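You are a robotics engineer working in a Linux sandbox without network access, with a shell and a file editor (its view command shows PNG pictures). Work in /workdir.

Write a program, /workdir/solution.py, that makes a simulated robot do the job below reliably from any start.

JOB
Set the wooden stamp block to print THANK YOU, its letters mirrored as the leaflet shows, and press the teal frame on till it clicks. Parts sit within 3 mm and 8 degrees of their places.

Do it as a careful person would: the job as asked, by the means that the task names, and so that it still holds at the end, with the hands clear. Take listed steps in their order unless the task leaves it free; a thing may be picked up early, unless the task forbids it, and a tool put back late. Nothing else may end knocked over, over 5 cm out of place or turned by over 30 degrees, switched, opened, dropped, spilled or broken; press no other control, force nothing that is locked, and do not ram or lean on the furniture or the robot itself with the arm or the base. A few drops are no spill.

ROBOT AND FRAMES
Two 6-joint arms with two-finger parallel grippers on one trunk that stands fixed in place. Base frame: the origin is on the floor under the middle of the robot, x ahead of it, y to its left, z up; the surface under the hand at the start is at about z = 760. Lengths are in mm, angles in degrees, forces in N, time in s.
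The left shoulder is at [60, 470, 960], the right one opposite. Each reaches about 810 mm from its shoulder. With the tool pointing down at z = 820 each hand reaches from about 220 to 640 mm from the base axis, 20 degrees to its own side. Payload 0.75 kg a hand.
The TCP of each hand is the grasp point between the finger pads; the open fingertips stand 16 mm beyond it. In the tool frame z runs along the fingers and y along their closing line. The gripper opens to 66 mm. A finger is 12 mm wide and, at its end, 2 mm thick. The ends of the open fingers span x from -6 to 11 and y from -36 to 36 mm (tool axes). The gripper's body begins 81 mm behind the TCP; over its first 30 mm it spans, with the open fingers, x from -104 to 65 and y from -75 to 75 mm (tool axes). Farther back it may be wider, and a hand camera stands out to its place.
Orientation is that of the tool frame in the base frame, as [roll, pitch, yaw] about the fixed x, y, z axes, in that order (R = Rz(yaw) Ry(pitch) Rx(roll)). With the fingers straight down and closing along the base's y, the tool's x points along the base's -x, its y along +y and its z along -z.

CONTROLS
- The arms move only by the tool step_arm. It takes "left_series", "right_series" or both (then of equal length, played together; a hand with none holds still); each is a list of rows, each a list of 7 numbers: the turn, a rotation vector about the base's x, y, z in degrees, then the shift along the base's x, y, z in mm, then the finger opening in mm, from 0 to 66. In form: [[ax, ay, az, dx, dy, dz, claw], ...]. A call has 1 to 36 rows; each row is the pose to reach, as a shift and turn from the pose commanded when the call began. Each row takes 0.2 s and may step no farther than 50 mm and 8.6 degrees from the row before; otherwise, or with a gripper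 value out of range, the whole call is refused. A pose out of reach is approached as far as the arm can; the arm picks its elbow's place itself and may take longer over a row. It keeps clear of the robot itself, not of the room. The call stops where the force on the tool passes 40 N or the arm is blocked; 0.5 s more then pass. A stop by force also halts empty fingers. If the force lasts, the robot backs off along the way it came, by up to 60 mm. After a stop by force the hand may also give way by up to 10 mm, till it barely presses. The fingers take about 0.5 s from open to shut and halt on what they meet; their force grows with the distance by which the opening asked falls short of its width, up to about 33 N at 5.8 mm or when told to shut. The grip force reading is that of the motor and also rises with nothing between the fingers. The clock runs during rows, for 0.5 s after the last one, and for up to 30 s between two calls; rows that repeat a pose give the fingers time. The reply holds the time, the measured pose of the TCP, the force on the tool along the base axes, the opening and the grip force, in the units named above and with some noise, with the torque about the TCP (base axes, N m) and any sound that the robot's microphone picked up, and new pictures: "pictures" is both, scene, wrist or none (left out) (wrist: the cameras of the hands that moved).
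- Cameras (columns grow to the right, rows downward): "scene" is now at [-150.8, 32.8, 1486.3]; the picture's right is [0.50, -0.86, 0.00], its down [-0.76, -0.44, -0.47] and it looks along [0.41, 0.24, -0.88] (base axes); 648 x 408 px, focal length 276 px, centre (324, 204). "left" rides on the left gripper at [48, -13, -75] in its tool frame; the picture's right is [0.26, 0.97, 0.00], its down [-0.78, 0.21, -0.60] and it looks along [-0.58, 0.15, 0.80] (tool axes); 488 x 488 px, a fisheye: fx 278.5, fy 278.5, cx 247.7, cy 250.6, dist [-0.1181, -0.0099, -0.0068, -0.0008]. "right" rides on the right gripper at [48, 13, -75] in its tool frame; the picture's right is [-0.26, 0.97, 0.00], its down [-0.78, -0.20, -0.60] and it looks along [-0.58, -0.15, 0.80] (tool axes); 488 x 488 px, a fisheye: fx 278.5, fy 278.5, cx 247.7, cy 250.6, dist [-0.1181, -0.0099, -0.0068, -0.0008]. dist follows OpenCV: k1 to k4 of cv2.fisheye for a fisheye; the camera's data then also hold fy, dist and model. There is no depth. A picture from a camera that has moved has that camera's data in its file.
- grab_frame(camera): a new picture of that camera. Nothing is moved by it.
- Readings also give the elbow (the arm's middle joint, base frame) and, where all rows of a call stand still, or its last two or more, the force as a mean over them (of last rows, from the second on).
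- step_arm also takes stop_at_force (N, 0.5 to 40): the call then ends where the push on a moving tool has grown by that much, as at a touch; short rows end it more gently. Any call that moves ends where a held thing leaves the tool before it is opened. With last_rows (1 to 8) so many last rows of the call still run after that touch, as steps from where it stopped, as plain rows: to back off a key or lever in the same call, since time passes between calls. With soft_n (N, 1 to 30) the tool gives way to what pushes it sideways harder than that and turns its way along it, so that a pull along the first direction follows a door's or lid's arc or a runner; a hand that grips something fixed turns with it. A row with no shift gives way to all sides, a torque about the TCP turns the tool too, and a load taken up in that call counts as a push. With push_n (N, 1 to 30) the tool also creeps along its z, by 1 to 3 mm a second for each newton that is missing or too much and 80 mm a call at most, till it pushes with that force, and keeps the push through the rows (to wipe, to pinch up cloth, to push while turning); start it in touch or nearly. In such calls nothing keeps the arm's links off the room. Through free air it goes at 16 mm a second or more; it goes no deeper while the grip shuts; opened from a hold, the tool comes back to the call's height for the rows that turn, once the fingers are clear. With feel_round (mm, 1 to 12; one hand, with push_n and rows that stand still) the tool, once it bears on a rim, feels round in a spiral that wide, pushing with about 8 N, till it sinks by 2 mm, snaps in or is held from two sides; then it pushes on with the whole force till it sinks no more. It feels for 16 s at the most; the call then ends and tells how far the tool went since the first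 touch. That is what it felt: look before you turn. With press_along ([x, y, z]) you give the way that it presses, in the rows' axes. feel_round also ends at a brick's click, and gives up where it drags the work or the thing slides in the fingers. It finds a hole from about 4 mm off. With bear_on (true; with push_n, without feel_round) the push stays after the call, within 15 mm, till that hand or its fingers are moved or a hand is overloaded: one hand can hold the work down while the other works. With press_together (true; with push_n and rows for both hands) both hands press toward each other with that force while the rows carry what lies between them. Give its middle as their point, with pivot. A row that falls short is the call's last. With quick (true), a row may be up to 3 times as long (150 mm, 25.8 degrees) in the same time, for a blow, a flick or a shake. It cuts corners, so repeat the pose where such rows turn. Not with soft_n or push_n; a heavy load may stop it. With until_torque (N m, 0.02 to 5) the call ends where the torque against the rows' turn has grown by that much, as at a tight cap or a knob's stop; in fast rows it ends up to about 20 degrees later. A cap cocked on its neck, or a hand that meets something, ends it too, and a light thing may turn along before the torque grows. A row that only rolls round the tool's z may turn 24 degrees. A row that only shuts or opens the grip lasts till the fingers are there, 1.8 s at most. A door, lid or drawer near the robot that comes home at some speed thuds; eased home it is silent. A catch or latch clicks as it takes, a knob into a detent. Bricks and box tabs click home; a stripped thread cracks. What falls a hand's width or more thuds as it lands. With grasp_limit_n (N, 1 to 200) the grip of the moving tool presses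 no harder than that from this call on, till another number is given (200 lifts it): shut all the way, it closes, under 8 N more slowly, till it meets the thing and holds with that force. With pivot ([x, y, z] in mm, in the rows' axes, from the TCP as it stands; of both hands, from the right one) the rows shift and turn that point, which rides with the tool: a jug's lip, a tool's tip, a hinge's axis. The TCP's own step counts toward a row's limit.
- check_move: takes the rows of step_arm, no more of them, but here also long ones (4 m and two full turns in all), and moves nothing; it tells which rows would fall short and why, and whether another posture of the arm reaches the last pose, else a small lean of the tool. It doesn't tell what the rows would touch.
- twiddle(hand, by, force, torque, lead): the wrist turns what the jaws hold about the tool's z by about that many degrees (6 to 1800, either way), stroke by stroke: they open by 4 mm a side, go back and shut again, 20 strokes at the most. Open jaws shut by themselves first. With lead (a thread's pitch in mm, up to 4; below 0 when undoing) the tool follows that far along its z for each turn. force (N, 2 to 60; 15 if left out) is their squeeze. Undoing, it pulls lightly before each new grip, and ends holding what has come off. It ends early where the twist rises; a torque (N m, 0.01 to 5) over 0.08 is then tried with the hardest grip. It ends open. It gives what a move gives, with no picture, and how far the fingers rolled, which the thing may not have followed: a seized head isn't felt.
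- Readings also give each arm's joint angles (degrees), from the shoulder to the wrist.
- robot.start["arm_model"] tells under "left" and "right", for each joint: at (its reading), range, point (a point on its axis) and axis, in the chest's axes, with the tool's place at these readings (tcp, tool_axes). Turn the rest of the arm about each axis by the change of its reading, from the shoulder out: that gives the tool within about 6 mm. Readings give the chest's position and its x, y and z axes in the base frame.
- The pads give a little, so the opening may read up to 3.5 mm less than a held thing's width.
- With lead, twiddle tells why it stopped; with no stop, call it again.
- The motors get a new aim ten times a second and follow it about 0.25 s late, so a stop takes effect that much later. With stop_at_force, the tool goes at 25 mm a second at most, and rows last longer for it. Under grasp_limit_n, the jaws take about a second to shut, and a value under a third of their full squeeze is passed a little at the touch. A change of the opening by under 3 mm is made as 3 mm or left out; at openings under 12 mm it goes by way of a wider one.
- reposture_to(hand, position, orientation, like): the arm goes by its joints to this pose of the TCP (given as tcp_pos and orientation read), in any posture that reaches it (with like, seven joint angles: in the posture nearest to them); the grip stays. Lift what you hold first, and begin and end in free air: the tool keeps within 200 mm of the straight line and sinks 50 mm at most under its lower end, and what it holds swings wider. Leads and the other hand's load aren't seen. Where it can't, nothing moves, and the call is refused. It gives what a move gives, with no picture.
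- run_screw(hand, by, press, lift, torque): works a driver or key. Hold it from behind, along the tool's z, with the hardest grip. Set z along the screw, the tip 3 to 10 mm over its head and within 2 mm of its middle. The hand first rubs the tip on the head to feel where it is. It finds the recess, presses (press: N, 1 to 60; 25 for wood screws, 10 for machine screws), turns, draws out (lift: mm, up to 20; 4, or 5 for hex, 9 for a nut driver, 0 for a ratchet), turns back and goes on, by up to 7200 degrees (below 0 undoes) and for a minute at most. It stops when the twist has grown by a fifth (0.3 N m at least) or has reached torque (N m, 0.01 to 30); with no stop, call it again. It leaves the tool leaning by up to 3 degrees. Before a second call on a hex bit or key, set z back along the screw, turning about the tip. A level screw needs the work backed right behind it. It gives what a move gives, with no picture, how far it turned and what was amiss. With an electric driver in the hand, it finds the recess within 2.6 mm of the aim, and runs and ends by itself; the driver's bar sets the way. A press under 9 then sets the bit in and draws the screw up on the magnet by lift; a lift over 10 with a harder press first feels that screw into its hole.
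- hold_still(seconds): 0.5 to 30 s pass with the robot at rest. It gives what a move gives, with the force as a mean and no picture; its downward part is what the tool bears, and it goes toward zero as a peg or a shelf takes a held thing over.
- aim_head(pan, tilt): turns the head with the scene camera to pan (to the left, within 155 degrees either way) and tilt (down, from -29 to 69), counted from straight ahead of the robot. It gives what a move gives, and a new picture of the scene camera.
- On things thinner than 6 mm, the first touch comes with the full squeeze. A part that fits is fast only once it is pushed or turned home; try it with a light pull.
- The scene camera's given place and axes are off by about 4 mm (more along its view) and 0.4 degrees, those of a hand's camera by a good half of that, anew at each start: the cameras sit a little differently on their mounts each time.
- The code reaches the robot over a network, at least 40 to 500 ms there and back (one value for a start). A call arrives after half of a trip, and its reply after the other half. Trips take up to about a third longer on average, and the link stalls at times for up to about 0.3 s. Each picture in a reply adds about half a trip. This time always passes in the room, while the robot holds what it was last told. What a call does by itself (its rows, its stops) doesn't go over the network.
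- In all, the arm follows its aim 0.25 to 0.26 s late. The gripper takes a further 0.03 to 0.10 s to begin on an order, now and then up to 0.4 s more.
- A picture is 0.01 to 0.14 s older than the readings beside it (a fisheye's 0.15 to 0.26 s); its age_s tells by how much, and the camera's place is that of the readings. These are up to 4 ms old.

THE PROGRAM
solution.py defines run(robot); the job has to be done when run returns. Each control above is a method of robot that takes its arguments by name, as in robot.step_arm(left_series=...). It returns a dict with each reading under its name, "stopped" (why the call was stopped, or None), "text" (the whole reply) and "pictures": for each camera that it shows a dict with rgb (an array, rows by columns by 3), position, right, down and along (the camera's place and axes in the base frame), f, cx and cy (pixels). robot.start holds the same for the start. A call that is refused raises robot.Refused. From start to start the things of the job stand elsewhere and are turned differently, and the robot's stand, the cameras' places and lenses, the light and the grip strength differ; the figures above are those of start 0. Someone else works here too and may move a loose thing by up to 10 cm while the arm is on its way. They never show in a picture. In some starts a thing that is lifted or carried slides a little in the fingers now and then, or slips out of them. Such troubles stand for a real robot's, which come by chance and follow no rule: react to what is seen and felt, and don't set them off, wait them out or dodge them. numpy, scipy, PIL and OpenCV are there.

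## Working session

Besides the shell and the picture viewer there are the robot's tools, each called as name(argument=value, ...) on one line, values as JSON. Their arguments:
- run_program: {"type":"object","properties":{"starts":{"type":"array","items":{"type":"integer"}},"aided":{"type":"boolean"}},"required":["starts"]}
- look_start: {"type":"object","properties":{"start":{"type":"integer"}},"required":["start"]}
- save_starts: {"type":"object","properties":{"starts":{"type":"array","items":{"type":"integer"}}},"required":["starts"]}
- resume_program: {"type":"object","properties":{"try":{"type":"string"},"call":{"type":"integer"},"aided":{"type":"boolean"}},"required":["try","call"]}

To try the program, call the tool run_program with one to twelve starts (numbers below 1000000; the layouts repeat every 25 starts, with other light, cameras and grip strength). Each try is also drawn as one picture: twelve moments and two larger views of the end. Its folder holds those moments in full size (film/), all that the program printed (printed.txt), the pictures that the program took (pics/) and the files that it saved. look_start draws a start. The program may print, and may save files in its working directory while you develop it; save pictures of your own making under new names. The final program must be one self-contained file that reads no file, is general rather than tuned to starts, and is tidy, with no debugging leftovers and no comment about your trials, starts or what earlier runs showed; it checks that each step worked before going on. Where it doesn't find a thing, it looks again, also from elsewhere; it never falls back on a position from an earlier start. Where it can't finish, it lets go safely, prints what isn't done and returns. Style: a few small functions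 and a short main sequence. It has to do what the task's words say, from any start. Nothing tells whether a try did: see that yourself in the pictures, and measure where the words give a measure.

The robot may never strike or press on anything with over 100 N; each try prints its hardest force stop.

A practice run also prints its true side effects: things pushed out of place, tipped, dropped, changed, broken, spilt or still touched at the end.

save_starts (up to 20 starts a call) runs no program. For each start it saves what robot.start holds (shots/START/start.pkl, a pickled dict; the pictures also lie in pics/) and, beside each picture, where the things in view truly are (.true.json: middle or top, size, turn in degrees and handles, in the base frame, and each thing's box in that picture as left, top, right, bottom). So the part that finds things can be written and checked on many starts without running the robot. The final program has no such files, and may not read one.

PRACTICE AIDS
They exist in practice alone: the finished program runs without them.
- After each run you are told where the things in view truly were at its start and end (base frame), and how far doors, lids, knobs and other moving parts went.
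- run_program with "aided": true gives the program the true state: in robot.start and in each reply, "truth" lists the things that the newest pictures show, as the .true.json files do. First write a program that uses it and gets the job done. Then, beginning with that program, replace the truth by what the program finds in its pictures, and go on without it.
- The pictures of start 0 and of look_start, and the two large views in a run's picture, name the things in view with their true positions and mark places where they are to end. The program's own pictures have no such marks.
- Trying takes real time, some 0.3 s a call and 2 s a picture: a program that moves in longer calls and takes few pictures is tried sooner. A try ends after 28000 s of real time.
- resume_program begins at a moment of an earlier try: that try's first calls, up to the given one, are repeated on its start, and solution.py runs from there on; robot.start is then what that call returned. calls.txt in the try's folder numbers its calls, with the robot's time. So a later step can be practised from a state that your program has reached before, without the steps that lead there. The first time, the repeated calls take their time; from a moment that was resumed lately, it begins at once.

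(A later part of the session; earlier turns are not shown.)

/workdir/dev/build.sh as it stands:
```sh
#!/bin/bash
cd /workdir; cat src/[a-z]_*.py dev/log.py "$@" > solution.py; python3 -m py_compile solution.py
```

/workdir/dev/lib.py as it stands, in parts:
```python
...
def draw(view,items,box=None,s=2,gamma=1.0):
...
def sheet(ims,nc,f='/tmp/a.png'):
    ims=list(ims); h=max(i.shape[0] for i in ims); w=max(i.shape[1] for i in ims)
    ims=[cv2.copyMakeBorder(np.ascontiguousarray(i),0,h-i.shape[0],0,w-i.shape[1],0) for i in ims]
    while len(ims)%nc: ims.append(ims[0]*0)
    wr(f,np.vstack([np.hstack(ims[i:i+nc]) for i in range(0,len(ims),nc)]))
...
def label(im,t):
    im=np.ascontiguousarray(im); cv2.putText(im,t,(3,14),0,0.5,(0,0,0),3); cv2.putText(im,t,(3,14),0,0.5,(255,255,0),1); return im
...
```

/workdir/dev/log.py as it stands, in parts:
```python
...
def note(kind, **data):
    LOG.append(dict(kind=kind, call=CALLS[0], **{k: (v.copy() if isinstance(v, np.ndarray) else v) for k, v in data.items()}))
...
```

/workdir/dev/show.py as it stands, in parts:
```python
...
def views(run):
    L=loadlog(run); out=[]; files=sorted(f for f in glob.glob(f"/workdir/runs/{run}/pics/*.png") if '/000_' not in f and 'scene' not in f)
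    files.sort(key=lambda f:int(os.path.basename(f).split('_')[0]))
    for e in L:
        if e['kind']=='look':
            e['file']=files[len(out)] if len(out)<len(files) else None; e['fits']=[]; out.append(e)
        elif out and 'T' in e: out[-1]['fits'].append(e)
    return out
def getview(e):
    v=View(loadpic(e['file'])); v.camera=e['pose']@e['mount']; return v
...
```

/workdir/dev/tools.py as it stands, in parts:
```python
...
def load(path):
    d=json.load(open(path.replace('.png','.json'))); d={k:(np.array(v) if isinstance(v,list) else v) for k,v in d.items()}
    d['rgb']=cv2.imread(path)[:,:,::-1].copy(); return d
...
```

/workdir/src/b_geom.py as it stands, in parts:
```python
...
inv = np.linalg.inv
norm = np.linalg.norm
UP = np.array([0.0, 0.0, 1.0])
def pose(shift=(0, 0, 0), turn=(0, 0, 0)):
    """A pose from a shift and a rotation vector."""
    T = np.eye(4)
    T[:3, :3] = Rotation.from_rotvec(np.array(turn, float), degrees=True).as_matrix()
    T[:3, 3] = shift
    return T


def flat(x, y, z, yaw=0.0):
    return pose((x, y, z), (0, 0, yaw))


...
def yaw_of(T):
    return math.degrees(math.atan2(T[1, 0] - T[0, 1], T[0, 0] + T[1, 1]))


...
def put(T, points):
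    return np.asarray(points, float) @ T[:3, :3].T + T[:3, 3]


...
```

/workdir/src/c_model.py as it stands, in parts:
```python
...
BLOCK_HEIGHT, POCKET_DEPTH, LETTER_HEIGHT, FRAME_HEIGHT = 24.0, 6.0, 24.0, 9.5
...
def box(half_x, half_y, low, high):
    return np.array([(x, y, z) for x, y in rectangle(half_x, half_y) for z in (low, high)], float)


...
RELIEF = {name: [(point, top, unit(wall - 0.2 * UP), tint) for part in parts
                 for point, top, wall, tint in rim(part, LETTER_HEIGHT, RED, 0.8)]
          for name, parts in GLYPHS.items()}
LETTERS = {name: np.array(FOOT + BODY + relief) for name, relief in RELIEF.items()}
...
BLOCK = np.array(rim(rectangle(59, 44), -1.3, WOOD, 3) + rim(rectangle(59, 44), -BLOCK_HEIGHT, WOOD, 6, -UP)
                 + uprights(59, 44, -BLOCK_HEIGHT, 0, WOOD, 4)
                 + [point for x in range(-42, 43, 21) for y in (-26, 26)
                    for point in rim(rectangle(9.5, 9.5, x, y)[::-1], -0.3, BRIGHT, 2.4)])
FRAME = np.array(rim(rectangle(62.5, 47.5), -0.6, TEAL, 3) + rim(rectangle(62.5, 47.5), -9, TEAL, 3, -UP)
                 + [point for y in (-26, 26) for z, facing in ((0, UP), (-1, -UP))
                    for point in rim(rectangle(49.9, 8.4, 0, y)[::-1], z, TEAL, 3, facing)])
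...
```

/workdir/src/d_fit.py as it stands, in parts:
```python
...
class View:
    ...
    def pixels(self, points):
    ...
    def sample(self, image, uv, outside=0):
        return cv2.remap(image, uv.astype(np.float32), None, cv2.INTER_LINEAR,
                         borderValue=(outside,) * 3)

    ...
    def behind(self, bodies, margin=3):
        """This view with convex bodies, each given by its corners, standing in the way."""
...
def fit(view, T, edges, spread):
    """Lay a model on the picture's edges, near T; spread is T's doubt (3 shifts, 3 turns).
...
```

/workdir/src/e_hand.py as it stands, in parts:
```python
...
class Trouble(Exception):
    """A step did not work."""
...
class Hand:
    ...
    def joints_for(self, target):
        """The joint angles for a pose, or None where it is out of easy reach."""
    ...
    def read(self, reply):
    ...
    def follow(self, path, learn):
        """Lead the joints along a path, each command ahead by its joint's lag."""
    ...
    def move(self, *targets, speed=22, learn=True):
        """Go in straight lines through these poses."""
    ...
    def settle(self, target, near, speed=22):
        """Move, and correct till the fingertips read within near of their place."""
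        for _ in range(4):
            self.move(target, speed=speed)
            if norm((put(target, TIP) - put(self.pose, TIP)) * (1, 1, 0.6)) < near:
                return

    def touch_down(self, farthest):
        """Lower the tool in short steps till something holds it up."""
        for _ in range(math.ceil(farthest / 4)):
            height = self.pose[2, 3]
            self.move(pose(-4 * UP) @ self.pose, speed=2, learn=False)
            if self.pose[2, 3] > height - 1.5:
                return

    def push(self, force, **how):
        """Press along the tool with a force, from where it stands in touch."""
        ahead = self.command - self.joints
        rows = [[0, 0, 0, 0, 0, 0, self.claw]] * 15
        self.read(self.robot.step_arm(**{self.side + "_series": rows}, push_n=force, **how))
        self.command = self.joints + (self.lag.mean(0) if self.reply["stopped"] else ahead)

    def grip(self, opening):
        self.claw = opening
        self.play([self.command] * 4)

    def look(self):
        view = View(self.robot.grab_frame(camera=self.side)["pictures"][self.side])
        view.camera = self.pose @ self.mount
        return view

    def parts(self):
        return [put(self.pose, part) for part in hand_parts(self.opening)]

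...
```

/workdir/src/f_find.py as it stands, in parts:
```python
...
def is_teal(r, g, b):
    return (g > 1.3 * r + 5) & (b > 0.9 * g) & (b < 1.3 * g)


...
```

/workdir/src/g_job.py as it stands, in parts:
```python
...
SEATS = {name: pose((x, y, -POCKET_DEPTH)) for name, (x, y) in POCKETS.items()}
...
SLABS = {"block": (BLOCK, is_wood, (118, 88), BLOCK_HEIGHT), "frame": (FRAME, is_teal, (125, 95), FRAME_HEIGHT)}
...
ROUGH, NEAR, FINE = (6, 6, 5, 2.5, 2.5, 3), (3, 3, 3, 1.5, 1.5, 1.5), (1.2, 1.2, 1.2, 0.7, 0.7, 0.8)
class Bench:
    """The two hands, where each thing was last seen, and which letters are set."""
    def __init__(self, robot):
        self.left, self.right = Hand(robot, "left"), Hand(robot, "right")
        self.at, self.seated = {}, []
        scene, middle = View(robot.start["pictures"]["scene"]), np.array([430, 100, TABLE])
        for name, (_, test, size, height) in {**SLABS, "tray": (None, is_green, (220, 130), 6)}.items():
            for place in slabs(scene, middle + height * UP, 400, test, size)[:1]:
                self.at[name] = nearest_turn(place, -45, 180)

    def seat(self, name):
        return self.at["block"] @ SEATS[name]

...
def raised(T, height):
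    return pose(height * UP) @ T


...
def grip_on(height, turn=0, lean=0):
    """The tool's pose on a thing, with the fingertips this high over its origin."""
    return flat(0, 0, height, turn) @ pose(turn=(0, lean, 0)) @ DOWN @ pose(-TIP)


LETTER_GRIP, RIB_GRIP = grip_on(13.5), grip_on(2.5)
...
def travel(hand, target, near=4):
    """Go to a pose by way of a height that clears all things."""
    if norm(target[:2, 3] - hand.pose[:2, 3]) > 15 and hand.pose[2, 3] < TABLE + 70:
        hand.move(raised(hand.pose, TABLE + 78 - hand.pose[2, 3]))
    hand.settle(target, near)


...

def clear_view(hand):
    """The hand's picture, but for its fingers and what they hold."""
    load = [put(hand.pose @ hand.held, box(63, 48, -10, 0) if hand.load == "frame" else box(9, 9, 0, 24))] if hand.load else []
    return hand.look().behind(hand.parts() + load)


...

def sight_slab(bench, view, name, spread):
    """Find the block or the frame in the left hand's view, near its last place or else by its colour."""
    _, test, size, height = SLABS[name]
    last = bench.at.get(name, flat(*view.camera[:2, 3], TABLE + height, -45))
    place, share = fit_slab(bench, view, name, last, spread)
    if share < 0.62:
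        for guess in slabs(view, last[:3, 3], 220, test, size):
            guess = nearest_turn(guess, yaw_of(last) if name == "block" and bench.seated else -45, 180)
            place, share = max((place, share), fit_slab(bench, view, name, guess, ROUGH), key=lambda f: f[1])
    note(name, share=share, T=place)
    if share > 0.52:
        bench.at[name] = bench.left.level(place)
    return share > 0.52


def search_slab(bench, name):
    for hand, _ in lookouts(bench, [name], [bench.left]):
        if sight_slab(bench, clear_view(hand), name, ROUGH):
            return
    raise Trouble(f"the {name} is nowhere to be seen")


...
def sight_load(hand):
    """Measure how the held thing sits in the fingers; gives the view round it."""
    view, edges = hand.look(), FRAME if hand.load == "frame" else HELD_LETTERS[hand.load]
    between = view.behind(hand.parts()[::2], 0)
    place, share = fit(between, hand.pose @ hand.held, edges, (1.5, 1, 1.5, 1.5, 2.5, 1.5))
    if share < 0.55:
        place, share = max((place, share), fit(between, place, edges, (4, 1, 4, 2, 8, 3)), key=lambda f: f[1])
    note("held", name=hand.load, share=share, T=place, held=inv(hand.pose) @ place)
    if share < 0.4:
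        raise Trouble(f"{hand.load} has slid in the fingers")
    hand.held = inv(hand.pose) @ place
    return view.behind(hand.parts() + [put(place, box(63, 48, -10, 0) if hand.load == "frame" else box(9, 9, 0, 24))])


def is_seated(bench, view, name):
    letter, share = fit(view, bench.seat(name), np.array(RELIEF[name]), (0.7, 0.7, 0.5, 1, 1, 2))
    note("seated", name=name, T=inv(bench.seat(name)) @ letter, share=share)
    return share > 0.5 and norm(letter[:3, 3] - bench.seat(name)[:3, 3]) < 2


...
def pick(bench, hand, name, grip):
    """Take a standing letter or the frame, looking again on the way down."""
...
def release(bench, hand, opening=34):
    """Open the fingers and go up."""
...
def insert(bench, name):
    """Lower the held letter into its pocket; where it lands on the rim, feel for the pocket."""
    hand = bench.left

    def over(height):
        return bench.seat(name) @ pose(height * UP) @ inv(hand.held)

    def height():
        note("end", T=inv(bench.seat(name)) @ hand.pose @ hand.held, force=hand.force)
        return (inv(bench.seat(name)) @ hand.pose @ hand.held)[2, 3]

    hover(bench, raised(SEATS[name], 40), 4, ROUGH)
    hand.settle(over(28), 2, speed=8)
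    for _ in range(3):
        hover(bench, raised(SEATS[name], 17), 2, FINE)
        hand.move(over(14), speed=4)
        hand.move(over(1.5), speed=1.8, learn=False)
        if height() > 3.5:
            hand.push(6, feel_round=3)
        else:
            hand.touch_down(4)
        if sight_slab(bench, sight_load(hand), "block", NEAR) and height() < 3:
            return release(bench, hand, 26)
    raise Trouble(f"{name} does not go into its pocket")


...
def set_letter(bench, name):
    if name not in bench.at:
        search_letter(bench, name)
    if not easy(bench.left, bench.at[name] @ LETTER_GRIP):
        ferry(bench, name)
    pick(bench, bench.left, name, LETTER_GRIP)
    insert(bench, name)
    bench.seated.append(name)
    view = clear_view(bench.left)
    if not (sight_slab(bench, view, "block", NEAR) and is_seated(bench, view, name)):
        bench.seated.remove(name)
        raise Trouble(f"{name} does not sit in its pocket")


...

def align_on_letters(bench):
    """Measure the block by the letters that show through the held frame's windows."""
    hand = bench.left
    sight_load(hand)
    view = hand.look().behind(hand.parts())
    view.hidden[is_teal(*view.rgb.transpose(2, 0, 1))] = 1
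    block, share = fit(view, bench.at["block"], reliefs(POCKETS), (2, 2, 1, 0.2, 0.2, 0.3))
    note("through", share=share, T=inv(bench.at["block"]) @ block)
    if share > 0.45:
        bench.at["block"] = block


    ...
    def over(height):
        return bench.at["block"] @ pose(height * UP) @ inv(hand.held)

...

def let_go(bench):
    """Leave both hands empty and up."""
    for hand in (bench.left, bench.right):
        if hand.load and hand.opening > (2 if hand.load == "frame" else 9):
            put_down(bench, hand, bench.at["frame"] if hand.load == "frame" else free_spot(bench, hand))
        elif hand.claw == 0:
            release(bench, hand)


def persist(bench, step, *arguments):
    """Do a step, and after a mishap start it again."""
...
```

```bash
cd /workdir; for r in 015_start2 015_start3; do echo $r; python3 dev/show.py $r end,seated,trouble | cut -c1-120 | head -32; n=$(python3 dev/show.py $r frame | tail -1 | cut -d' ' -f1); python3 dev/show.py $r frame,block,held,through,end,extra,trouble $((n-8)) 999 | cut -c1-200; done
```

```text
015_start2
44 end T=[ -0.1   0.6   1.6  -0.2  -0.2   0.3] force=5.7
46 end T=[  1.2   0.2  -1.2  -0.5  -1.8  -0.0] force=7.2
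49 seated name=T T=[ -0.1  -0.1  -0.1  -0.0  -0.1   0.1] share=0.84
91 end T=[  0.4  -0.3   2.1  -0.1   0.1   0.2] force=4.8
93 end T=[  0.8  -0.5  -0.1  -0.4  -0.6   0.2] force=5.4
96 seated name=H T=[ -0.0  -0.4  -0.1   0.2   0.0   0.5] share=0.87
146 end T=[ -0.6   1.8   1.8   0.3   0.2   0.2] force=4.6
148 end T=[  0.3  -0.7   1.2  -0.3  -0.9  -0.9] force=9.5
151 seated name=A T=[  0.2  -0.5   0.1   0.4  -0.0  -0.6] share=0.81
192 end T=[  0.9  -0.6   2.2  -0.1  -0.0   0.2] force=4.7
194 end T=[  1.3   0.1  -1.5  -1.1  -1.2   0.2] force=5.5
197 seated name=N T=[  0.1  -0.3  -0.1   0.2   0.2  -0.0] share=0.79
238 end T=[  0.1  -0.0   1.9   0.1   0.0   0.1] force=5.0
240 end T=[  1.3  -0.4  -1.1  -0.0  -1.2   0.1] force=12.5
243 seated name=K T=[ -0.2   0.1   0.0  -0.3  -0.4  -0.3] share=0.84
280 end T=[  0.4  -0.3   2.8  -0.1  -0.2  -0.1] force=6.4
282 end T=[  0.9  -0.0   0.3   0.8  -2.3   0.1] force=4.5
285 seated name=Y T=[ -0.3  -0.2  -0.1   0.1  -0.3  -0.1] share=0.85
302 end T=[  2.8  -1.3   6.8  -0.4  -0.3   0.2] force=8.3
304 end T=[  0.4  -0.2   0.6  -2.2  -1.8   0.4] force=1.7
307 seated name=O T=[ -0.5  -0.1  -0.0   0.2  -0.4  -0.1] share=0.86
344 end T=[  0.5  -1.1   3.1  -0.2  -0.1   0.0] force=6.5
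346 end T=[  1.1  -0.7  -1.7  -2.2  -1.5  -0.2] force=9.5
349 seated name=U T=[ -0.1   0.1  -0.1  -0.0  -0.2   0.2] share=0.87
352 seated name=T T=[  0.2   0.1   0.1  -0.0   0.2  -0.5] share=0.84
352 seated name=H T=[  0.0   0.1   0.1  -0.0  -0.2  -0.0] share=0.87
352 seated name=A T=[ -0.0   0.0   0.0   0.0  -0.0  -0.1] share=0.81
352 seated name=N T=[ -0.2  -0.1   0.1   0.2  -0.1   0.5] share=0.78
352 seated name=K T=[ -0.2  -0.0   0.1   0.0   0.1   0.3] share=0.78
352 seated name=Y T=[ -0.1   0.1  -0.0  -0.0  -0.2   0.1] share=0.86
352 seated name=O T=[ -0.4  -0.1  -0.1   0.1  -0.3  -0.1] share=0.86
352 seated name=U T=[  0.0  -0.3  -0.1   0.2  -0.0  -0.0] share=0.89
352 block share=0.67 T=[439.4 170.6 783.9   0.4   0.1  11.8]
356 frame share=0.87 T=[475.3 350.6 772.3   1.7  -1.2 -58.2]
358 frame share=0.83 T=[475.4 348.8 772.6   0.3   0.1 -58.3]
364 held name=frame share=0.7 T=[512.0 186.0 828.0   0.4   0.3  11.0] held=[ -3.4   0.1 -17.9   0.2  -0.1   0.0]
364 block share=0.0 T=[439.6 170.1 783.8   0.0   0.0  11.8]
366 block share=0.0 T=[439.6 170.1 783.8   0.0   0.0  11.8]
368 block share=0.75 T=[429.6 170.7 786.6  -1.2   0.3  12.7]
370 held name=frame share=0.75 T=[492.2 188.4 821.9   0.0   0.4  12.6] held=[ -3.4   0.1 -18.0   0.3   0.0  -0.1]
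370 block share=0.74 T=[435.8 172.1 784.2  -0.2  -0.2  11.8]
374 held name=frame share=0.77 T=[436.6 171.3 813.9  -0.3  -0.3  11.8] held=[ -3.3   0.1 -17.9   0.3   0.1   0.0]
375 through share=0.14 T=[  1.5  -0.2   0.3   0.0  -0.0  -0.1]
377 end T=[  0.8  -0.5  21.1  -0.3  -0.3   0.1] force=14.0
378 ['the left tool went since the first touch: [-2.2, -1.9, -0.4]']
379 held name=frame share=0.75 T=[434.5 170.2 805.6   1.6   1.5  11.1] held=[ -3.5   0.4 -17.4   2.5   2.4  -0.4]
380 through share=0.19 T=[  0.8   0.0   1.2  -0.0   0.0   0.3]
380 end T=[ -1.5  -1.8  21.3   1.7   1.4  -0.7] force=9.8
385 held name=frame share=0.78 T=[434.9 172.9 812.8  -1.9  -0.0  12.5] held=[ -3.5   0.2 -17.5   0.6   2.3   0.0]
386 through share=0.62 T=[ -2.0  -5.3   0.1   0.1  -0.1   1.1]
388 end T=[  1.7  -2.8  21.1  -0.6  -0.3  -0.0] force=8.9
389 ['the left tool went since the first touch: [4.1, 1.7, -11.9]', 'stopped in row 15 (left hand): it sank and bears again, or is held from two sides; the commanded pose is now the measured one']
390 held name=frame share=0.6 T=[441.1 165.5 793.7   1.4   2.3  13.4] held=[ -4.0   0.5 -16.9   3.8   6.1   0.1]
391 through share=0.53 T=[  2.4  -2.7   0.3   0.2   0.1  -0.7]
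391 end T=[  3.6   0.2   9.0   1.4   2.2   1.1] force=-0.4
392 end T=[  4.2  -0.1   8.4   1.1   2.1   1.2] force=16.6
394 held name=frame share=0.59 T=[441.8 165.3 793.3   2.2   2.6  13.5] held=[ -4.0   0.5 -16.9   4.9   6.4   0.1]
395 through share=0.55 T=[  0.5  -0.0   0.2   0.1   0.0  -0.1]
395 end T=[  3.7  -0.1   8.4   2.1   2.3   1.4] force=13.0
397 held name=frame share=0.6 T=[442.3 165.0 793.2   2.3   2.6  13.5] held=[ -4.0   0.6 -16.9   5.1   6.5   0.0]
398 through share=0.52 T=[  0.4  -0.4   0.1   0.2   0.0  -0.3]
398 end T=[  3.7  -0.0   8.2   2.0   2.3   1.6] force=19.1
400 held name=frame share=0.6 T=[445.0 162.8 792.9   2.4   2.6  13.3] held=[ -4.1   0.6 -16.8   5.9   7.0  -0.2]
401 through share=0.48 T=[  2.2  -2.8  -0.2   0.2   0.0  -0.4]
401 end T=[  3.7   0.1   8.2   1.8   2.2   1.8] force=29.6
402 ['stops so far: 1, the hardest at 40 N', 'stopped in row 5 (left hand): the force on the tool passed its limit at 40 N (the readings are from after the stop); the commanded pose is now the measure
403 held name=frame share=0.61 T=[445.9 162.0 793.3   2.0   2.4  13.1] held=[ -4.1   0.5 -16.8   5.7   7.0  -0.4]
404 through share=0.47 T=[  0.8  -1.0  -0.2   0.1   0.1  -0.4]
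404 end T=[  3.5   0.2   8.8   1.2   2.0   2.0] force=3.1
405 ['stops so far: 1, the hardest at 40 N']
406 ['stops so far: 1, the hardest at 40 N']
407 ['stops so far: 1, the hardest at 40 N']
409 ['stops so far: 1, the hardest at 40 N']
411 ['stops so far: 1, the hardest at 40 N']
015_start3
51 end T=[  0.7  -0.2   2.6   0.1  -0.4   0.1] force=5.5
53 end T=[  1.5  -0.2  -0.4  -0.6  -1.2  -0.1] force=5.3
56 seated name=T T=[  0.3  -0.3  -0.1   0.2   0.2   0.1] share=0.8
100 end T=[  0.3   0.1   3.5  -0.1  -0.2  -0.4] force=5.2
102 end T=[  3.2   0.6  -1.6   0.6  -4.9  -0.1] force=13.1
105 seated name=H T=[  0.2  -0.2  -0.0   0.1  -0.2  -0.5] share=0.82
150 end T=[  0.7   0.0   1.2  -0.0  -0.2   0.2] force=4.8
152 end T=[  1.3  -0.0  -0.1  -0.5  -1.9  -0.0] force=13.1
155 seated name=A T=[  0.2  -0.1   0.0   0.1   0.2  -0.9] share=0.77
193 end T=[  0.1   0.2   2.7  -0.3  -0.2   0.2] force=6.9
195 end T=[  3.6   0.2  -2.9  -0.6  -5.0   0.0] force=4.7
198 seated name=N T=[  0.2  -0.2  -0.0  -0.0  -0.2   0.5] share=0.75
240 end T=[ -1.1  -0.1  -0.2   0.2   0.2   0.1] force=6.6
242 end T=[  1.2   0.4  -1.2   0.3  -1.3  -0.1] force=12.6
245 seated name=K T=[ -0.1  -0.1   0.0  -0.1  -0.6  -1.0] share=0.77
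284 end T=[ -0.1   0.6   3.0  -0.0  -0.1   0.1] force=5.3
286 end T=[  2.1   0.9   1.7   1.2  -6.3   0.7] force=5.6
289 seated name=Y T=[ -0.2  -0.1  -0.2   0.0  -0.2  -0.1] share=0.78
330 end T=[ -1.2   0.0   0.6  -0.1   0.2  -0.3] force=3.9
332 end T=[  2.8   0.7  -0.6   1.4  -4.5   0.6] force=9.9
335 seated name=O T=[ -0.2  -0.4  -0.0   0.4  -0.2   0.1] share=0.86
374 end T=[  0.5  -0.1   1.6   0.1  -0.3   0.1] force=6.4
376 end T=[  3.1   0.4  -2.6  -0.3  -4.2   0.4] force=4.7
379 seated name=U T=[ -0.1  -0.2  -0.1   0.1  -0.3   0.1] share=0.82
382 seated name=T T=[  0.7   1.1   0.4  -0.8   0.6  -0.3] share=0.8
382 seated name=H T=[  0.3   1.0   0.2  -0.8   0.2  -0.4] share=0.84
382 seated name=A T=[  0.4   1.1   0.2  -0.9   0.3  -0.1] share=0.81
382 seated name=N T=[  0.1   0.9   0.1  -0.6   0.1   0.9] share=0.75
382 seated name=K T=[  0.1   0.9   0.1  -0.8   0.1  -0.5] share=0.78
382 seated name=Y T=[  0.2   0.9  -0.0  -0.7   0.2  -0.3] share=0.82
382 seated name=O T=[  0.3   0.8  -0.1  -0.7   0.4   0.0] share=0.83
382 seated name=U T=[  0.1   0.7  -0.2  -0.6   0.1  -0.1] share=0.84
382 block share=0.72 T=[451.9 167.4 784.7   1.0  -0.6 -26.8]
386 frame share=0.85 T=[380.0 323.4 769.9   0.4  -0.2 -110.9]
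388 frame share=0.81 T=[379.5 323.6 770.0   0.2   0.1 -110.8]
397 held name=frame share=0.66 T=[516.7 135.3 827.8   0.9  -0.0 -26.8] held=[ -3.3   0.2 -18.3   0.5  -0.3  -0.2]
397 block share=0.0 T=[450.9 166.2 784.8   0.0  -0.0 -26.8]
399 block share=0.0 T=[450.9 166.2 784.8   0.0  -0.0 -26.8]
401 block share=0.75 T=[449.2 164.4 784.6   0.3  -0.1 -26.6]
405 held name=frame share=0.66 T=[505.9 135.8 823.1   0.2   0.3 -26.8] held=[ -3.2   0.2 -18.3   0.6  -0.3  -0.1]
405 block share=0.69 T=[452.7 166.1 785.8  -2.0   0.7 -26.4]
413 held name=frame share=0.72 T=[453.8 168.3 814.1  -0.1   0.3 -26.5] held=[ -3.0   0.1 -18.4   0.4  -0.1  -0.2]
414 through share=0.62 T=[ -2.2  -1.9   0.0   0.2  -0.1  -0.4]
416 end T=[  1.1  -1.1  19.1  -0.1  -0.5  -0.0] force=10.0
417 ['the left tool went since the first touch: [-2.6, 1.4, -7.2]', 'stopped in row 15 (left hand): it sank and bears again, or is held from two sides; the commanded pose is now the measured one']
418 held name=frame share=0.65 T=[450.0 166.9 798.0  -0.4  -8.8 -26.6] held=[ -2.3   0.4 -17.9   1.9  -7.9   0.1]
419 through share=0.71 T=[  0.9  -0.3  -0.6   0.0  -0.0  -0.1]
419 end T=[ -1.8  -0.2  12.9   1.4  -8.4   0.3] force=1.9
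420 end T=[ -1.9  -0.3  12.1   1.4  -8.4   0.3] force=13.7
422 held name=frame share=0.65 T=[450.1 166.8 797.2  -0.3  -9.6 -26.6] held=[ -2.3   0.4 -17.9   2.3  -8.5   0.1]
423 through share=0.72 T=[  0.3  -0.0  -0.1   0.0  -0.0  -0.0]
423 end T=[ -1.9  -0.2  12.2   1.8  -9.2   0.3] force=13.2
425 held name=frame share=0.64 T=[450.3 166.4 796.9  -0.3  -9.6 -26.6] held=[ -2.3   0.4 -17.8   2.3  -8.4   0.1]
426 through share=0.72 T=[  0.4  -0.2  -0.2   0.0  -0.0  -0.0]
426 end T=[ -1.9  -0.2  12.1   1.8  -9.2   0.4] force=20.9
428 held name=frame share=0.64 T=[452.1 165.2 797.0  -0.3  -9.5 -26.6] held=[ -2.4   0.4 -17.7   2.3  -7.7   0.0]
429 through share=0.73 T=[  2.1  -0.3   0.1   0.0   0.0  -0.0]
429 end T=[ -1.8  -0.2  12.0   1.7  -9.1   0.3] force=27.2
431 held name=frame share=0.63 T=[455.7 162.6 797.0  -0.2  -9.6 -26.5] held=[ -2.8   0.4 -17.1   2.6  -6.5   0.1]
432 through share=0.72 T=[  4.3  -0.7   0.0  -0.0   0.0   0.0]
432 end T=[ -1.8  -0.2  12.0   1.8  -9.2   0.4] force=36.6
```

```bash
cd /workdir; cat > dev/pics.py <<'EOF'
from show import *
run=sys.argv[1]; calls=list(map(int,sys.argv[2].split(','))); nc=int(sys.argv[3]) if len(sys.argv)>3 else 3
bx=tuple(map(int,sys.argv[4].split(','))) if len(sys.argv)>4 else (0,0,488,488,1)
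ims=[]
for e in views(run):
    if e['call'] in calls:
        items=[]
        if os.environ.get('FIT'):
            for f in e['fits']:
                if f['kind']=='block': items.append((f['T'],BLOCK))
                if f['kind']=='frame' or f['kind']=='held' and f['name']=='frame': items.append((f['T'],FRAME))
                elif f['kind'] in('held','letter'): items.append((f['T'],LETTERS[f['name']]))
        ims.append(label(draw(getview(e),items,bx[:4],bx[4],0.8),str(e['call'])))
sheet(ims,nc)
EOF
python3 dev/pics.py 015_start2 352,364,366,370,374,379,385,390,403,409,411,407 4
```

```text
(no output)
```

View /tmp/a.png

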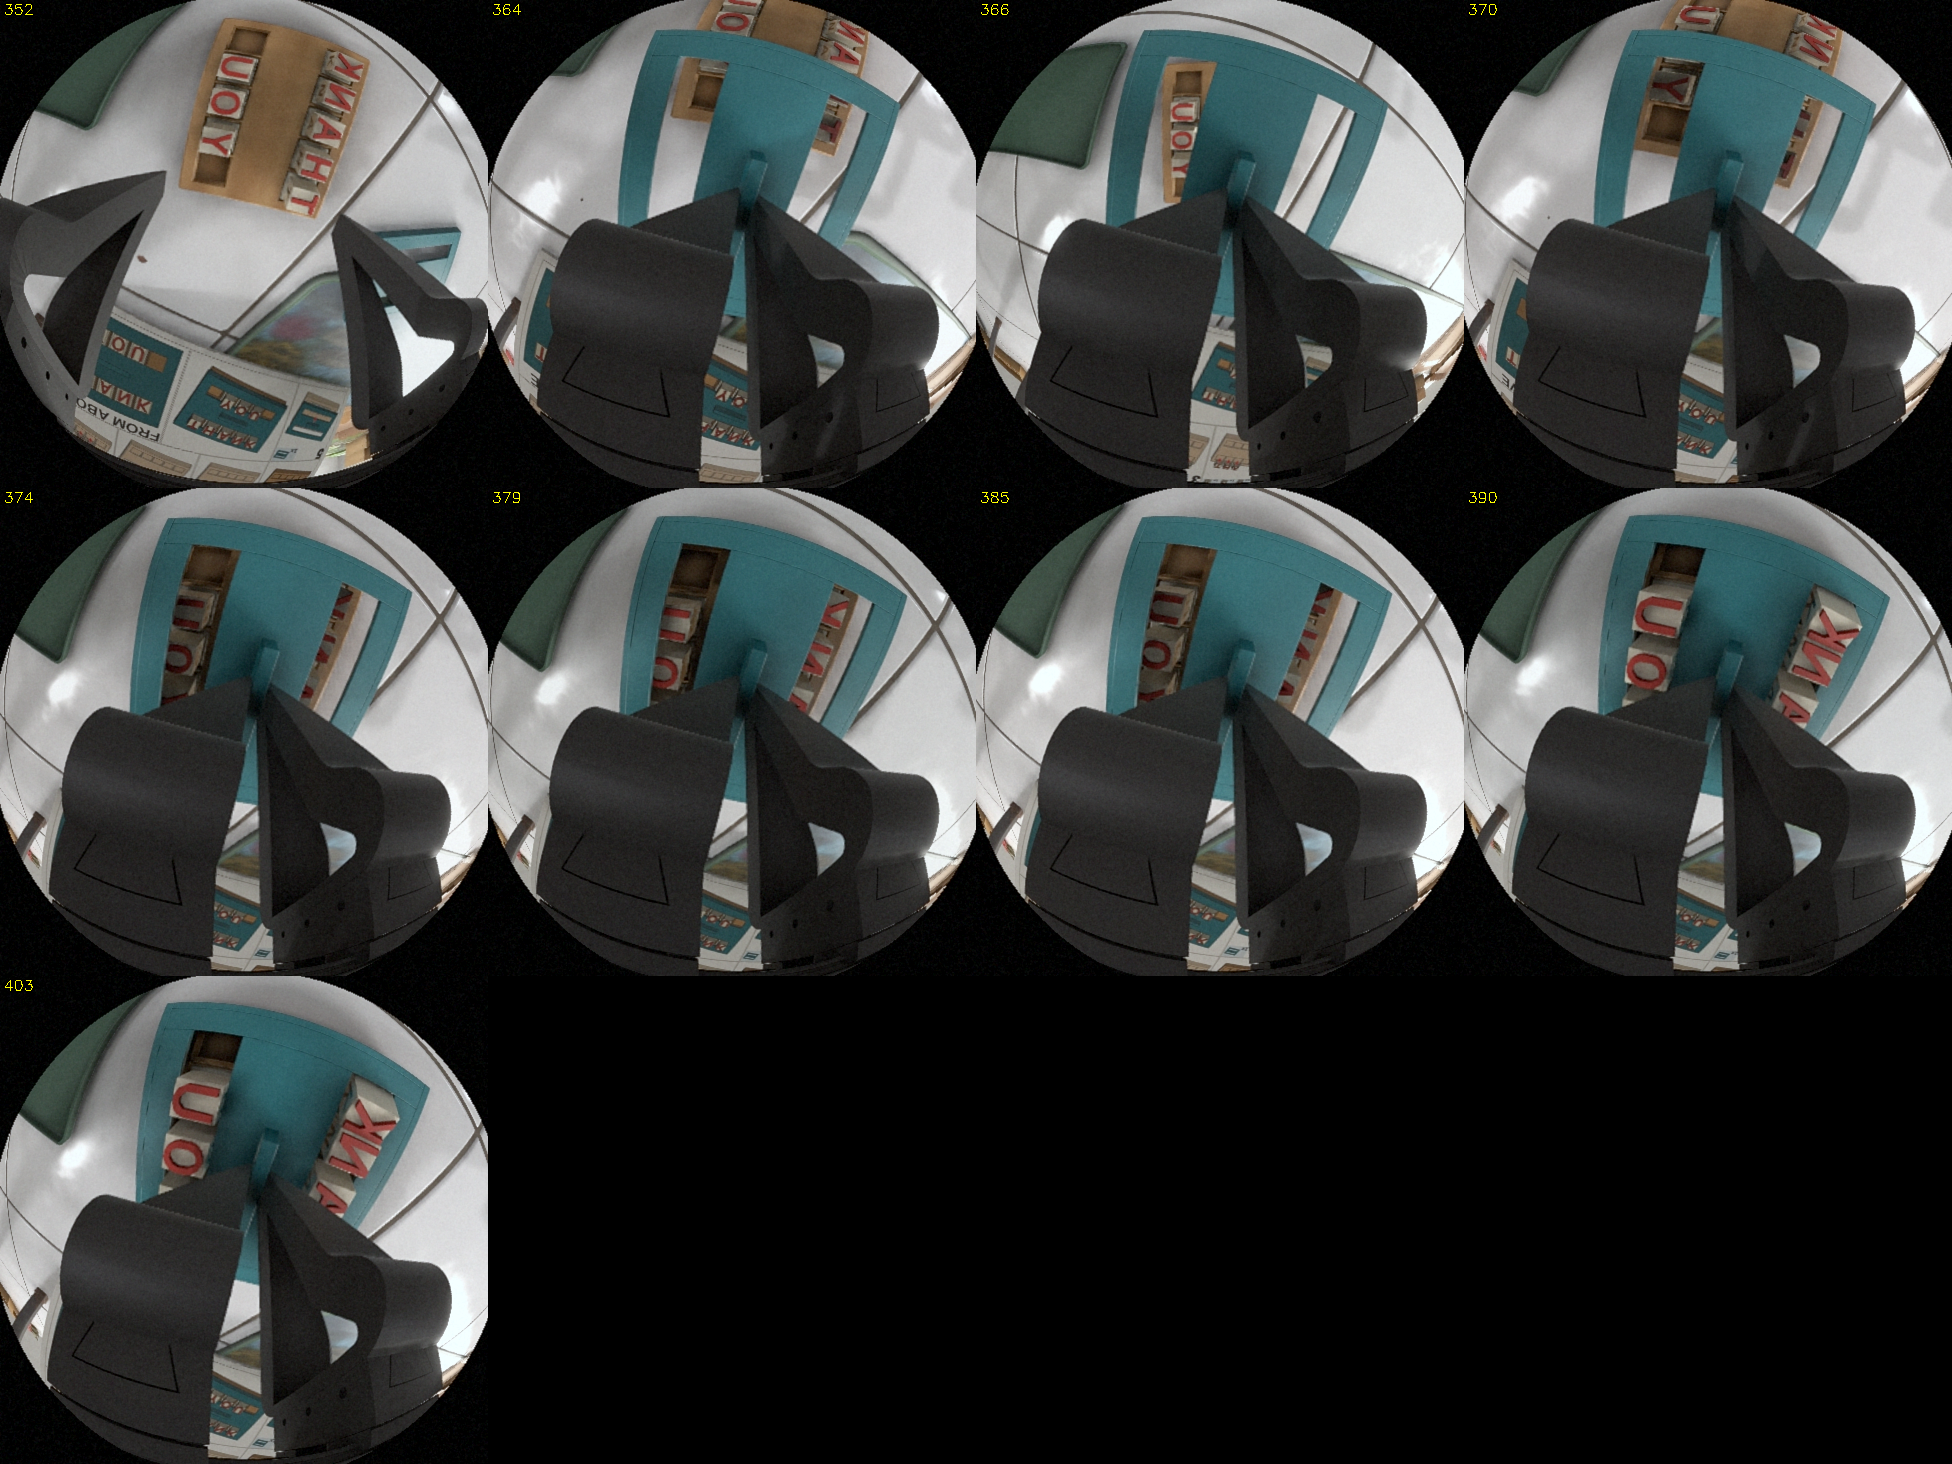

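```bash
cd /workdir; python3 - <<'EOF'
s=open('src/g_job.py').read()
def sub(a,b,new):
    global s
    i=s.index(a); j=s.index(b,i); s=s[:i]+new+s[j:]
sub("def clear_view(","def sight_slab(",'''def clear_view(hand, view=None):
    """The hand's picture, but for its fingers and what they hold."""
    view = (view or hand.look()).behind(hand.parts())
    if hand.load == "frame":
        teal = np.float32(is_teal(*cv2.GaussianBlur(view.rgb, (0, 0), 1).transpose(2, 0, 1)))
        view.hidden = np.maximum(view.hidden, cv2.dilate(teal, np.ones((5, 5))))
    elif hand.load:
        view = view.behind([put(hand.pose @ hand.held, box(9, 9, 0, LETTER_HEIGHT))])
    return view


def fit_slab(bench, view, name, guess, spread):
    edges = SLABS[name][0]
    if name == "block" and bench.seated:
        shade = view.behind([put(guess @ seat, box(9, 9, 5, LETTER_HEIGHT)) for seat in bench.seated.values()], 2)
        free = view.sample(shade.hidden - view.hidden, view.pixels(put(guess, edges[:, 0]))[None])[0] < 0.5
        edges = np.array([*edges[free], *[(put(seat, point), *rest) for letter, seat in bench.seated.items()
                                          for point, *rest in RELIEF[letter][::2]]])
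    return fit(view, guess, edges, spread)


''')
s=s.replace('''    return view.behind(hand.parts() + [put(place, box(63, 48, -10, 0) if hand.load == "frame" else box(9, 9, 0, 24))])''','''    return clear_view(hand, view)''')
s=s.replace("self.at, self.seated = {}, []","self.at, self.seated = {}, {}")
s=s.replace("bench.seated.append(name)","bench.seated[name] = SEATS[name]").replace("bench.seated.remove(name)","del bench.seated[name]")
s=s.replace('''    return share > 0.5 and norm(letter[:3, 3] - bench.seat(name)[:3, 3]) < 2''','''    top = put(inv(bench.at["block"]) @ letter, (0, 0, LETTER_HEIGHT))
    bench.seated[name] = pose((*top[:2], -POCKET_DEPTH))
    return share > 0.5 and norm(top - LETTER_HEIGHT * UP - SEATS[name][:3, 3]) < 2''')
s=s.replace('''        hand.move(over(1.5), speed=1.8, learn=False)
        if height() > 3.5:
            hand.push(6, feel_round=3)
        else:
            hand.touch_down(4)
''','''        hand.move(over(1), speed=1.8, learn=False)
        if height() > 3.5:
            hand.push(6, feel_round=3)
''').replace("and height() < 3:","and height() < 3.8:")
sub("def align_on_letters(","def let_go(",'''def frame_offset(bench, spread=FINE):
    """The held frame's pose on the block, measured through its windows."""
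    hand = bench.left
    last = bench.at["block"]
    block, share = fit_slab(bench, sight_load(hand), "block", last, spread)
    note("block", share=share, T=block)
    note("through", share=share, T=inv(last) @ block)
    if share < 0.4:
        raise Trouble("the block does not show through the frame")
    bench.at["block"] = block
    note("end", T=inv(block) @ hand.pose @ hand.held, force=hand.force)
    return inv(block) @ hand.pose @ hand.held


def lower_frame(bench, ledge):
    """Lower the frame past a ledge; where it is caught, lift it and correct the aim."""
    hand, aim = bench.left, np.eye(4)
    for attempt in range(12):
        block, held = bench.at["block"], hand.held
        hand.peck(*[block @ pose(height * UP) @ aim @ inv(held) for height in (ledge + 7, ledge - 3)])
        miss = inv(block) @ hand.pose @ held
        note("miss", T=miss)
        offset = frame_offset(bench)
        if offset[2, 3] < ledge - 1.2:
            return
        aim = flat(*-0.6 * miss[:2, 3], 0, -0.6 * yaw_of(miss)) @ aim
    raise Trouble("the frame does not go over the letters")


def fit_frame(bench):
    hand = bench.left
    travel(hand, bench.at["block"] @ grip_on(38), 3)
    sight_slab(bench, clear_view(hand), "block", NEAR)
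    if "frame" not in bench.at:
        search_slab(bench, "frame")
    pick(bench, hand, "frame", RIB_GRIP)
    hand.move(raised(hand.pose, 25))
    travel(hand, raised(bench.at["block"], 48) @ inv(hand.held))
    for height, spread in ((34, NEAR), (27, NEAR)):
        hand.settle(raised(bench.at["block"], height) @ inv(hand.held), 1.5, speed=5)
        frame_offset(bench, spread)
    lower_frame(bench, 18.5)
    lower_frame(bench, 8.5)
    for force in (8, 14, 20, 26):
        hand.push(force)
        frame_offset(bench, NEAR)
        if "click" in hand.reply["text"]:
            break
    release(bench, hand)
    hand.grip(66)
    clear_view(hand)
    travel(hand, bench.at["block"] @ pose((-50, 0, 0)) @ grip_on(45))
    clear_view(hand)


''')
open('src/g_job.py','w').write(s)
s=open('src/e_hand.py').read()
s=s.replace('''    def touch_down(''','''    def peck(self, top, bottom):
        """Come down slowly from top to bottom, each joint from the same side every time."""
        top, bottom = self.joints_for(top), self.joints_for(bottom)
        if top is None or bottom is None:
            raise Trouble(f"a place is out of the {self.side} arm's reach")
        swing = np.array([0.12, 0, 0, 0.3, 0, 0.4]) + 0.2 * (top - bottom)
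        self.follow([top, top + swing, top + swing, top + swing / 2, *np.linspace(top, bottom, 9)], False)

    def touch_down(''')
open('src/e_hand.py','w').write(s)
EOF
cat > dev/resume.py <<'EOF'
import glob
def resumed(robot):
    for f in sorted(glob.glob('/workdir/runs/*_start*/log.pkl'), reverse=True):
        L = pickle.load(open(f, 'rb'))
        at = [i for i, e in enumerate(L) if e['kind'] == 'call' and abs(e['rep']['clock'] - robot.start['clock']) < 0.11 and norm(np.array(e['rep']['left_tcp_pos']) - robot.start['left_tcp_pos']) < 1]
        if at and L[at[0]]['call'] > 100: break
    call = L[at[0]]['call']; L = [e for e in L if e['call'] <= call]; st = int(f.split('_start')[1].split('/')[0])
    now = robot.start; robot.start = pickle.load(open(f'/workdir/shots/{st}/start.pkl', 'rb'))
    bench = Bench(robot)
    for h in (bench.left, bench.right):
        fo = [e for e in L if e['kind'] == 'follow' and e['side'] == h.side][-1]; h.command, h.lag = fo['c'], fo['lag']; h.joints = fo['q']
        i = [i for i, e in enumerate(L) if e['kind'] == 'look' and e['side'] == h.side][-1]
        h.read([e for e in L[:i] if e['kind'] == 'call' and e['name'] == 'step_arm'][-1]['rep']); h.skew = L[i]['pose'][:3, :3] @ h.pose[:3, :3].T; h.read(now)
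    bench.at['block'] = [e for e in L if e['kind'] == 'block'][-1]['T']; bench.seated = dict(SEATS)
    return bench
def _run(robot):
    bench = resumed(robot)
    print("loose", persist(bench, check_letters))
    fit_frame(bench)
EOF
dev/build.sh dev/resume.py; sed -n 350,353p runs/015_start2/calls.txt
```

```text
350 696.5 s step_arm
351 698.4 s step_arm
352 698.7 s grab_frame
353 706.2 s step_arm
```

resume_program(try="015_start2", call=352)

```text
start 2: the program ran to its end; ended at 699 s after 0 calls; force stops 0; side effects: none; picture: runs/016_start2/film.png
truly, at the start (base frame, mm): wooden stamp block middle [444.0, 159.0, 772.0], turned 19.0 degrees; letter a block middle [470.0, 22.0, 776.0], turned -90.0 degrees; letter h block middle [470.0, -26.0, 776.0], turned -90.0 degrees; letter k block middle [470.0, -74.0, 776.0], turned -90.0 degrees; letter n block middle [470.0, -122.0, 776.0], turned -90.0 degrees; letter o block middle [420.0, 22.0, 776.0], turned -90.0 degrees; letter t block middle [420.0, -26.0, 776.0], turned -90.0 degrees; letter u block middle [420.0, -74.0, 776.0], turned -90.0 degrees; letter y block middle [420.0, -122.0, 776.0], turned -90.0 degrees; teal keeper frame middle [476.0, 348.0, 773.0], turned 129.0 degrees; green type tray middle [445.0, -50.0, 765.0], turned -90.0 degrees; scalloped lunch box front wall middle [363.0, -452.0, 913.0], turned to 71.9 degrees (shut 0.0, open 90.0); scalloped lunch box right front flap middle [272.0, -487.0, 899.0], turned to 82.6 degrees (shut 0.0, open 90.0); scalloped lunch box left front flap middle [456.0, -479.0, 900.0], turned to 82.5 degrees (shut 0.0, open 90.0); scalloped lunch box middle [365.0, -503.0, 820.0], turned -178.0 degrees
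truly, at the end (base frame, mm): wooden stamp block middle [440.0, 164.0, 772.0], turned 19.0 degrees; letter a block middle [432.0, 189.0, 790.0], turned 19.0 degrees; letter h block middle [452.0, 196.0, 790.0], turned 19.0 degrees; letter k block middle [392.0, 175.0, 790.0], turned 19.0 degrees; letter n block middle [412.0, 182.0, 790.0], turned 19.0 degrees; letter o block middle [449.0, 140.0, 790.0], turned 19.0 degrees; letter t block middle [472.0, 202.0, 790.0], turned 19.0 degrees; letter u block middle [429.0, 133.0, 790.0], turned 19.0 degrees; letter y block middle [469.0, 147.0, 790.0], turned 19.0 degrees; teal keeper frame middle [476.0, 348.0, 773.0], turned 129.0 degrees; scalloped lunch box front wall middle [363.0, -452.0, 913.0], turned to 71.9 degrees (shut 0.0, open 90.0); scalloped lunch box right front flap middle [272.0, -487.0, 899.0], turned to 82.6 degrees (shut 0.0, open 90.0); scalloped lunch box middle [365.0, -503.0, 820.0], turned -178.0 degrees; green type tray middle [445.0, -50.0, 765.0], turned -90.0 degrees; scalloped lunch box right wall middle [265.0, -529.0, 845.0], turned to 69.4 degrees (shut 0.0, open 90.0); scalloped lunch box left wall middle [468.0, -521.0, 845.0], turned to 69.0 degrees (shut 0.0, open 90.0)
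truly, parts that move: scalloped lunch box front wall turns from 0 (shut) to 90 (open) degrees: 71.9 at the start, 71.9 to 71.9 on the way, 71.9 at the end; scalloped lunch box right front flap turns from 0 (shut) to 90 (open) degrees: 82.6 at the start, 82.6 to 82.6 on the way, 82.6 at the end; scalloped lunch box left front flap turns from 0 (shut) to 90 (open) degrees: 82.5 at the start, 82.5 to 82.5 on the way, 82.5 at the end; scalloped lunch box right wall turns from 0 (shut) to 90 (open) degrees: 69.4 at the start, 69.4 to 69.4 on the way, 69.4 at the end; scalloped lunch box left wall turns from 0 (shut) to 90 (open) degrees: 69 at the start, 69 to 69 on the way, 69 at the end
Traceback (most recent call last):
  File "solution.py", line 963, in run
    try: _run(Spy(robot))
         ~~~~^^^^^^^^^^^^
  File "solution.py", line 982, in _run
    bench = resumed(robot)
  File "solution.py", line 970, in resumed
    at = [i for i, e in enumerate(L) if e['kind'] == 'call' and abs(e['rep']['clock'] - robot.start['clock']) < 0.11 and norm(np.array(e['rep']['left_tcp_pos']) - robot.start['left_tcp_pos']) < 1]
                                                                    ~~~~~~~~^^^^^^^^^
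KeyError: 'clock'

cpu 0
```

```bash
cd /workdir; sed -i "s/abs(e\['rep'\]\['clock'\]/abs(e['rep'].get('clock', -9)/" dev/resume.py; dev/build.sh dev/resume.py; sed -n 380,383p runs/015_start3/calls.txt
```

```text
380 696.8 s step_arm
381 699.4 s step_arm
382 699.6 s grab_frame
383 707.8 s step_arm
```

resume_program(try="015_start2", call=351)

```text
start 2: the program ran to its end; ended at 792 s after 47 calls; force stops 0; side effects: stamp frame is still touched; picture: runs/017_start2/film.png
truly, at the start (base frame, mm): wooden stamp block middle [444.0, 159.0, 772.0], turned 19.0 degrees; letter a block middle [470.0, 22.0, 776.0], turned -90.0 degrees; letter h block middle [470.0, -26.0, 776.0], turned -90.0 degrees; letter k block middle [470.0, -74.0, 776.0], turned -90.0 degrees; letter n block middle [470.0, -122.0, 776.0], turned -90.0 degrees; letter o block middle [420.0, 22.0, 776.0], turned -90.0 degrees; letter t block middle [420.0, -26.0, 776.0], turned -90.0 degrees; letter u block middle [420.0, -74.0, 776.0], turned -90.0 degrees; letter y block middle [420.0, -122.0, 776.0], turned -90.0 degrees; teal keeper frame middle [476.0, 348.0, 773.0], turned 129.0 degrees; green type tray middle [445.0, -50.0, 765.0], turned -90.0 degrees; scalloped lunch box front wall middle [363.0, -452.0, 913.0], turned to 71.9 degrees (shut 0.0, open 90.0); scalloped lunch box right front flap middle [272.0, -487.0, 899.0], turned to 82.6 degrees (shut 0.0, open 90.0); scalloped lunch box left front flap middle [456.0, -479.0, 900.0], turned to 82.5 degrees (shut 0.0, open 90.0); scalloped lunch box middle [365.0, -503.0, 820.0], turned -178.0 degrees
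truly, at the end (base frame, mm): wooden stamp block middle [442.0, 163.0, 772.0], turned 19.0 degrees; letter a block middle [433.0, 188.0, 790.0], turned 19.0 degrees; letter k block middle [394.0, 174.0, 790.0], turned 19.0 degrees; letter n block middle [414.0, 181.0, 790.0], turned 19.0 degrees; letter o block middle [450.0, 139.0, 790.0], turned 19.0 degrees; letter u block middle [430.0, 132.0, 790.0], turned 19.0 degrees; letter y block middle [470.0, 146.0, 790.0], turned 19.0 degrees; teal keeper frame middle [442.0, 161.0, 805.0], turned -161.0 degrees; scalloped lunch box front wall middle [363.0, -452.0, 913.0], turned to 71.9 degrees (shut 0.0, open 90.0); scalloped lunch box right front flap middle [272.0, -487.0, 899.0], turned to 82.6 degrees (shut 0.0, open 90.0); green type tray middle [445.0, -50.0, 765.0], turned -90.0 degrees; scalloped lunch box middle [365.0, -503.0, 820.0], turned -178.0 degrees; scalloped lunch box right wall middle [265.0, -529.0, 845.0], turned to 69.4 degrees (shut 0.0, open 90.0); scalloped lunch box left wall middle [468.0, -521.0, 845.0], turned to 69.0 degrees (shut 0.0, open 90.0); rubber stamp middle [605.0, -395.0, 799.0], turned -82.0 degrees; lid stamp leaflet middle [767.0, 276.0, 896.0], turned -89.0 degrees
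truly, parts that move: scalloped lunch box front wall turns from 0 (shut) to 90 (open) degrees: 71.9 at the start, 71.9 to 71.9 on the way, 71.9 at the end; scalloped lunch box right front flap turns from 0 (shut) to 90 (open) degrees: 82.6 at the start, 82.6 to 82.6 on the way, 82.6 at the end; scalloped lunch box left front flap turns from 0 (shut) to 90 (open) degrees: 82.5 at the start, 82.5 to 82.5 on the way, 82.5 at the end; scalloped lunch box right wall turns from 0 (shut) to 90 (open) degrees: 69.4 at the start, 69.4 to 69.4 on the way, 69.4 at the end; scalloped lunch box left wall turns from 0 (shut) to 90 (open) degrees: 69 at the start, 69 to 69 on the way, 69 at the end
loose ['T', 'H', 'A', 'N', 'K', 'Y', 'O', 'U']
Traceback (most recent call last):
  File "solution.py", line 963, in run
    try: _run(Spy(robot))
         ~~~~^^^^^^^^^^^^
  File "solution.py", line 984, in _run
    fit_frame(bench)
    ~~~~~~~~~^^^^^^^
  File "solution.py", line 893, in fit_frame
    lower_frame(bench, 18.5)
    ~~~~~~~~~~~^^^^^^^^^^^^^
  File "solution.py", line 878, in lower_frame
    raise Trouble("the frame does not go over the letters")
<run_path>.Trouble: the frame does not go over the letters

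cpu 3
```

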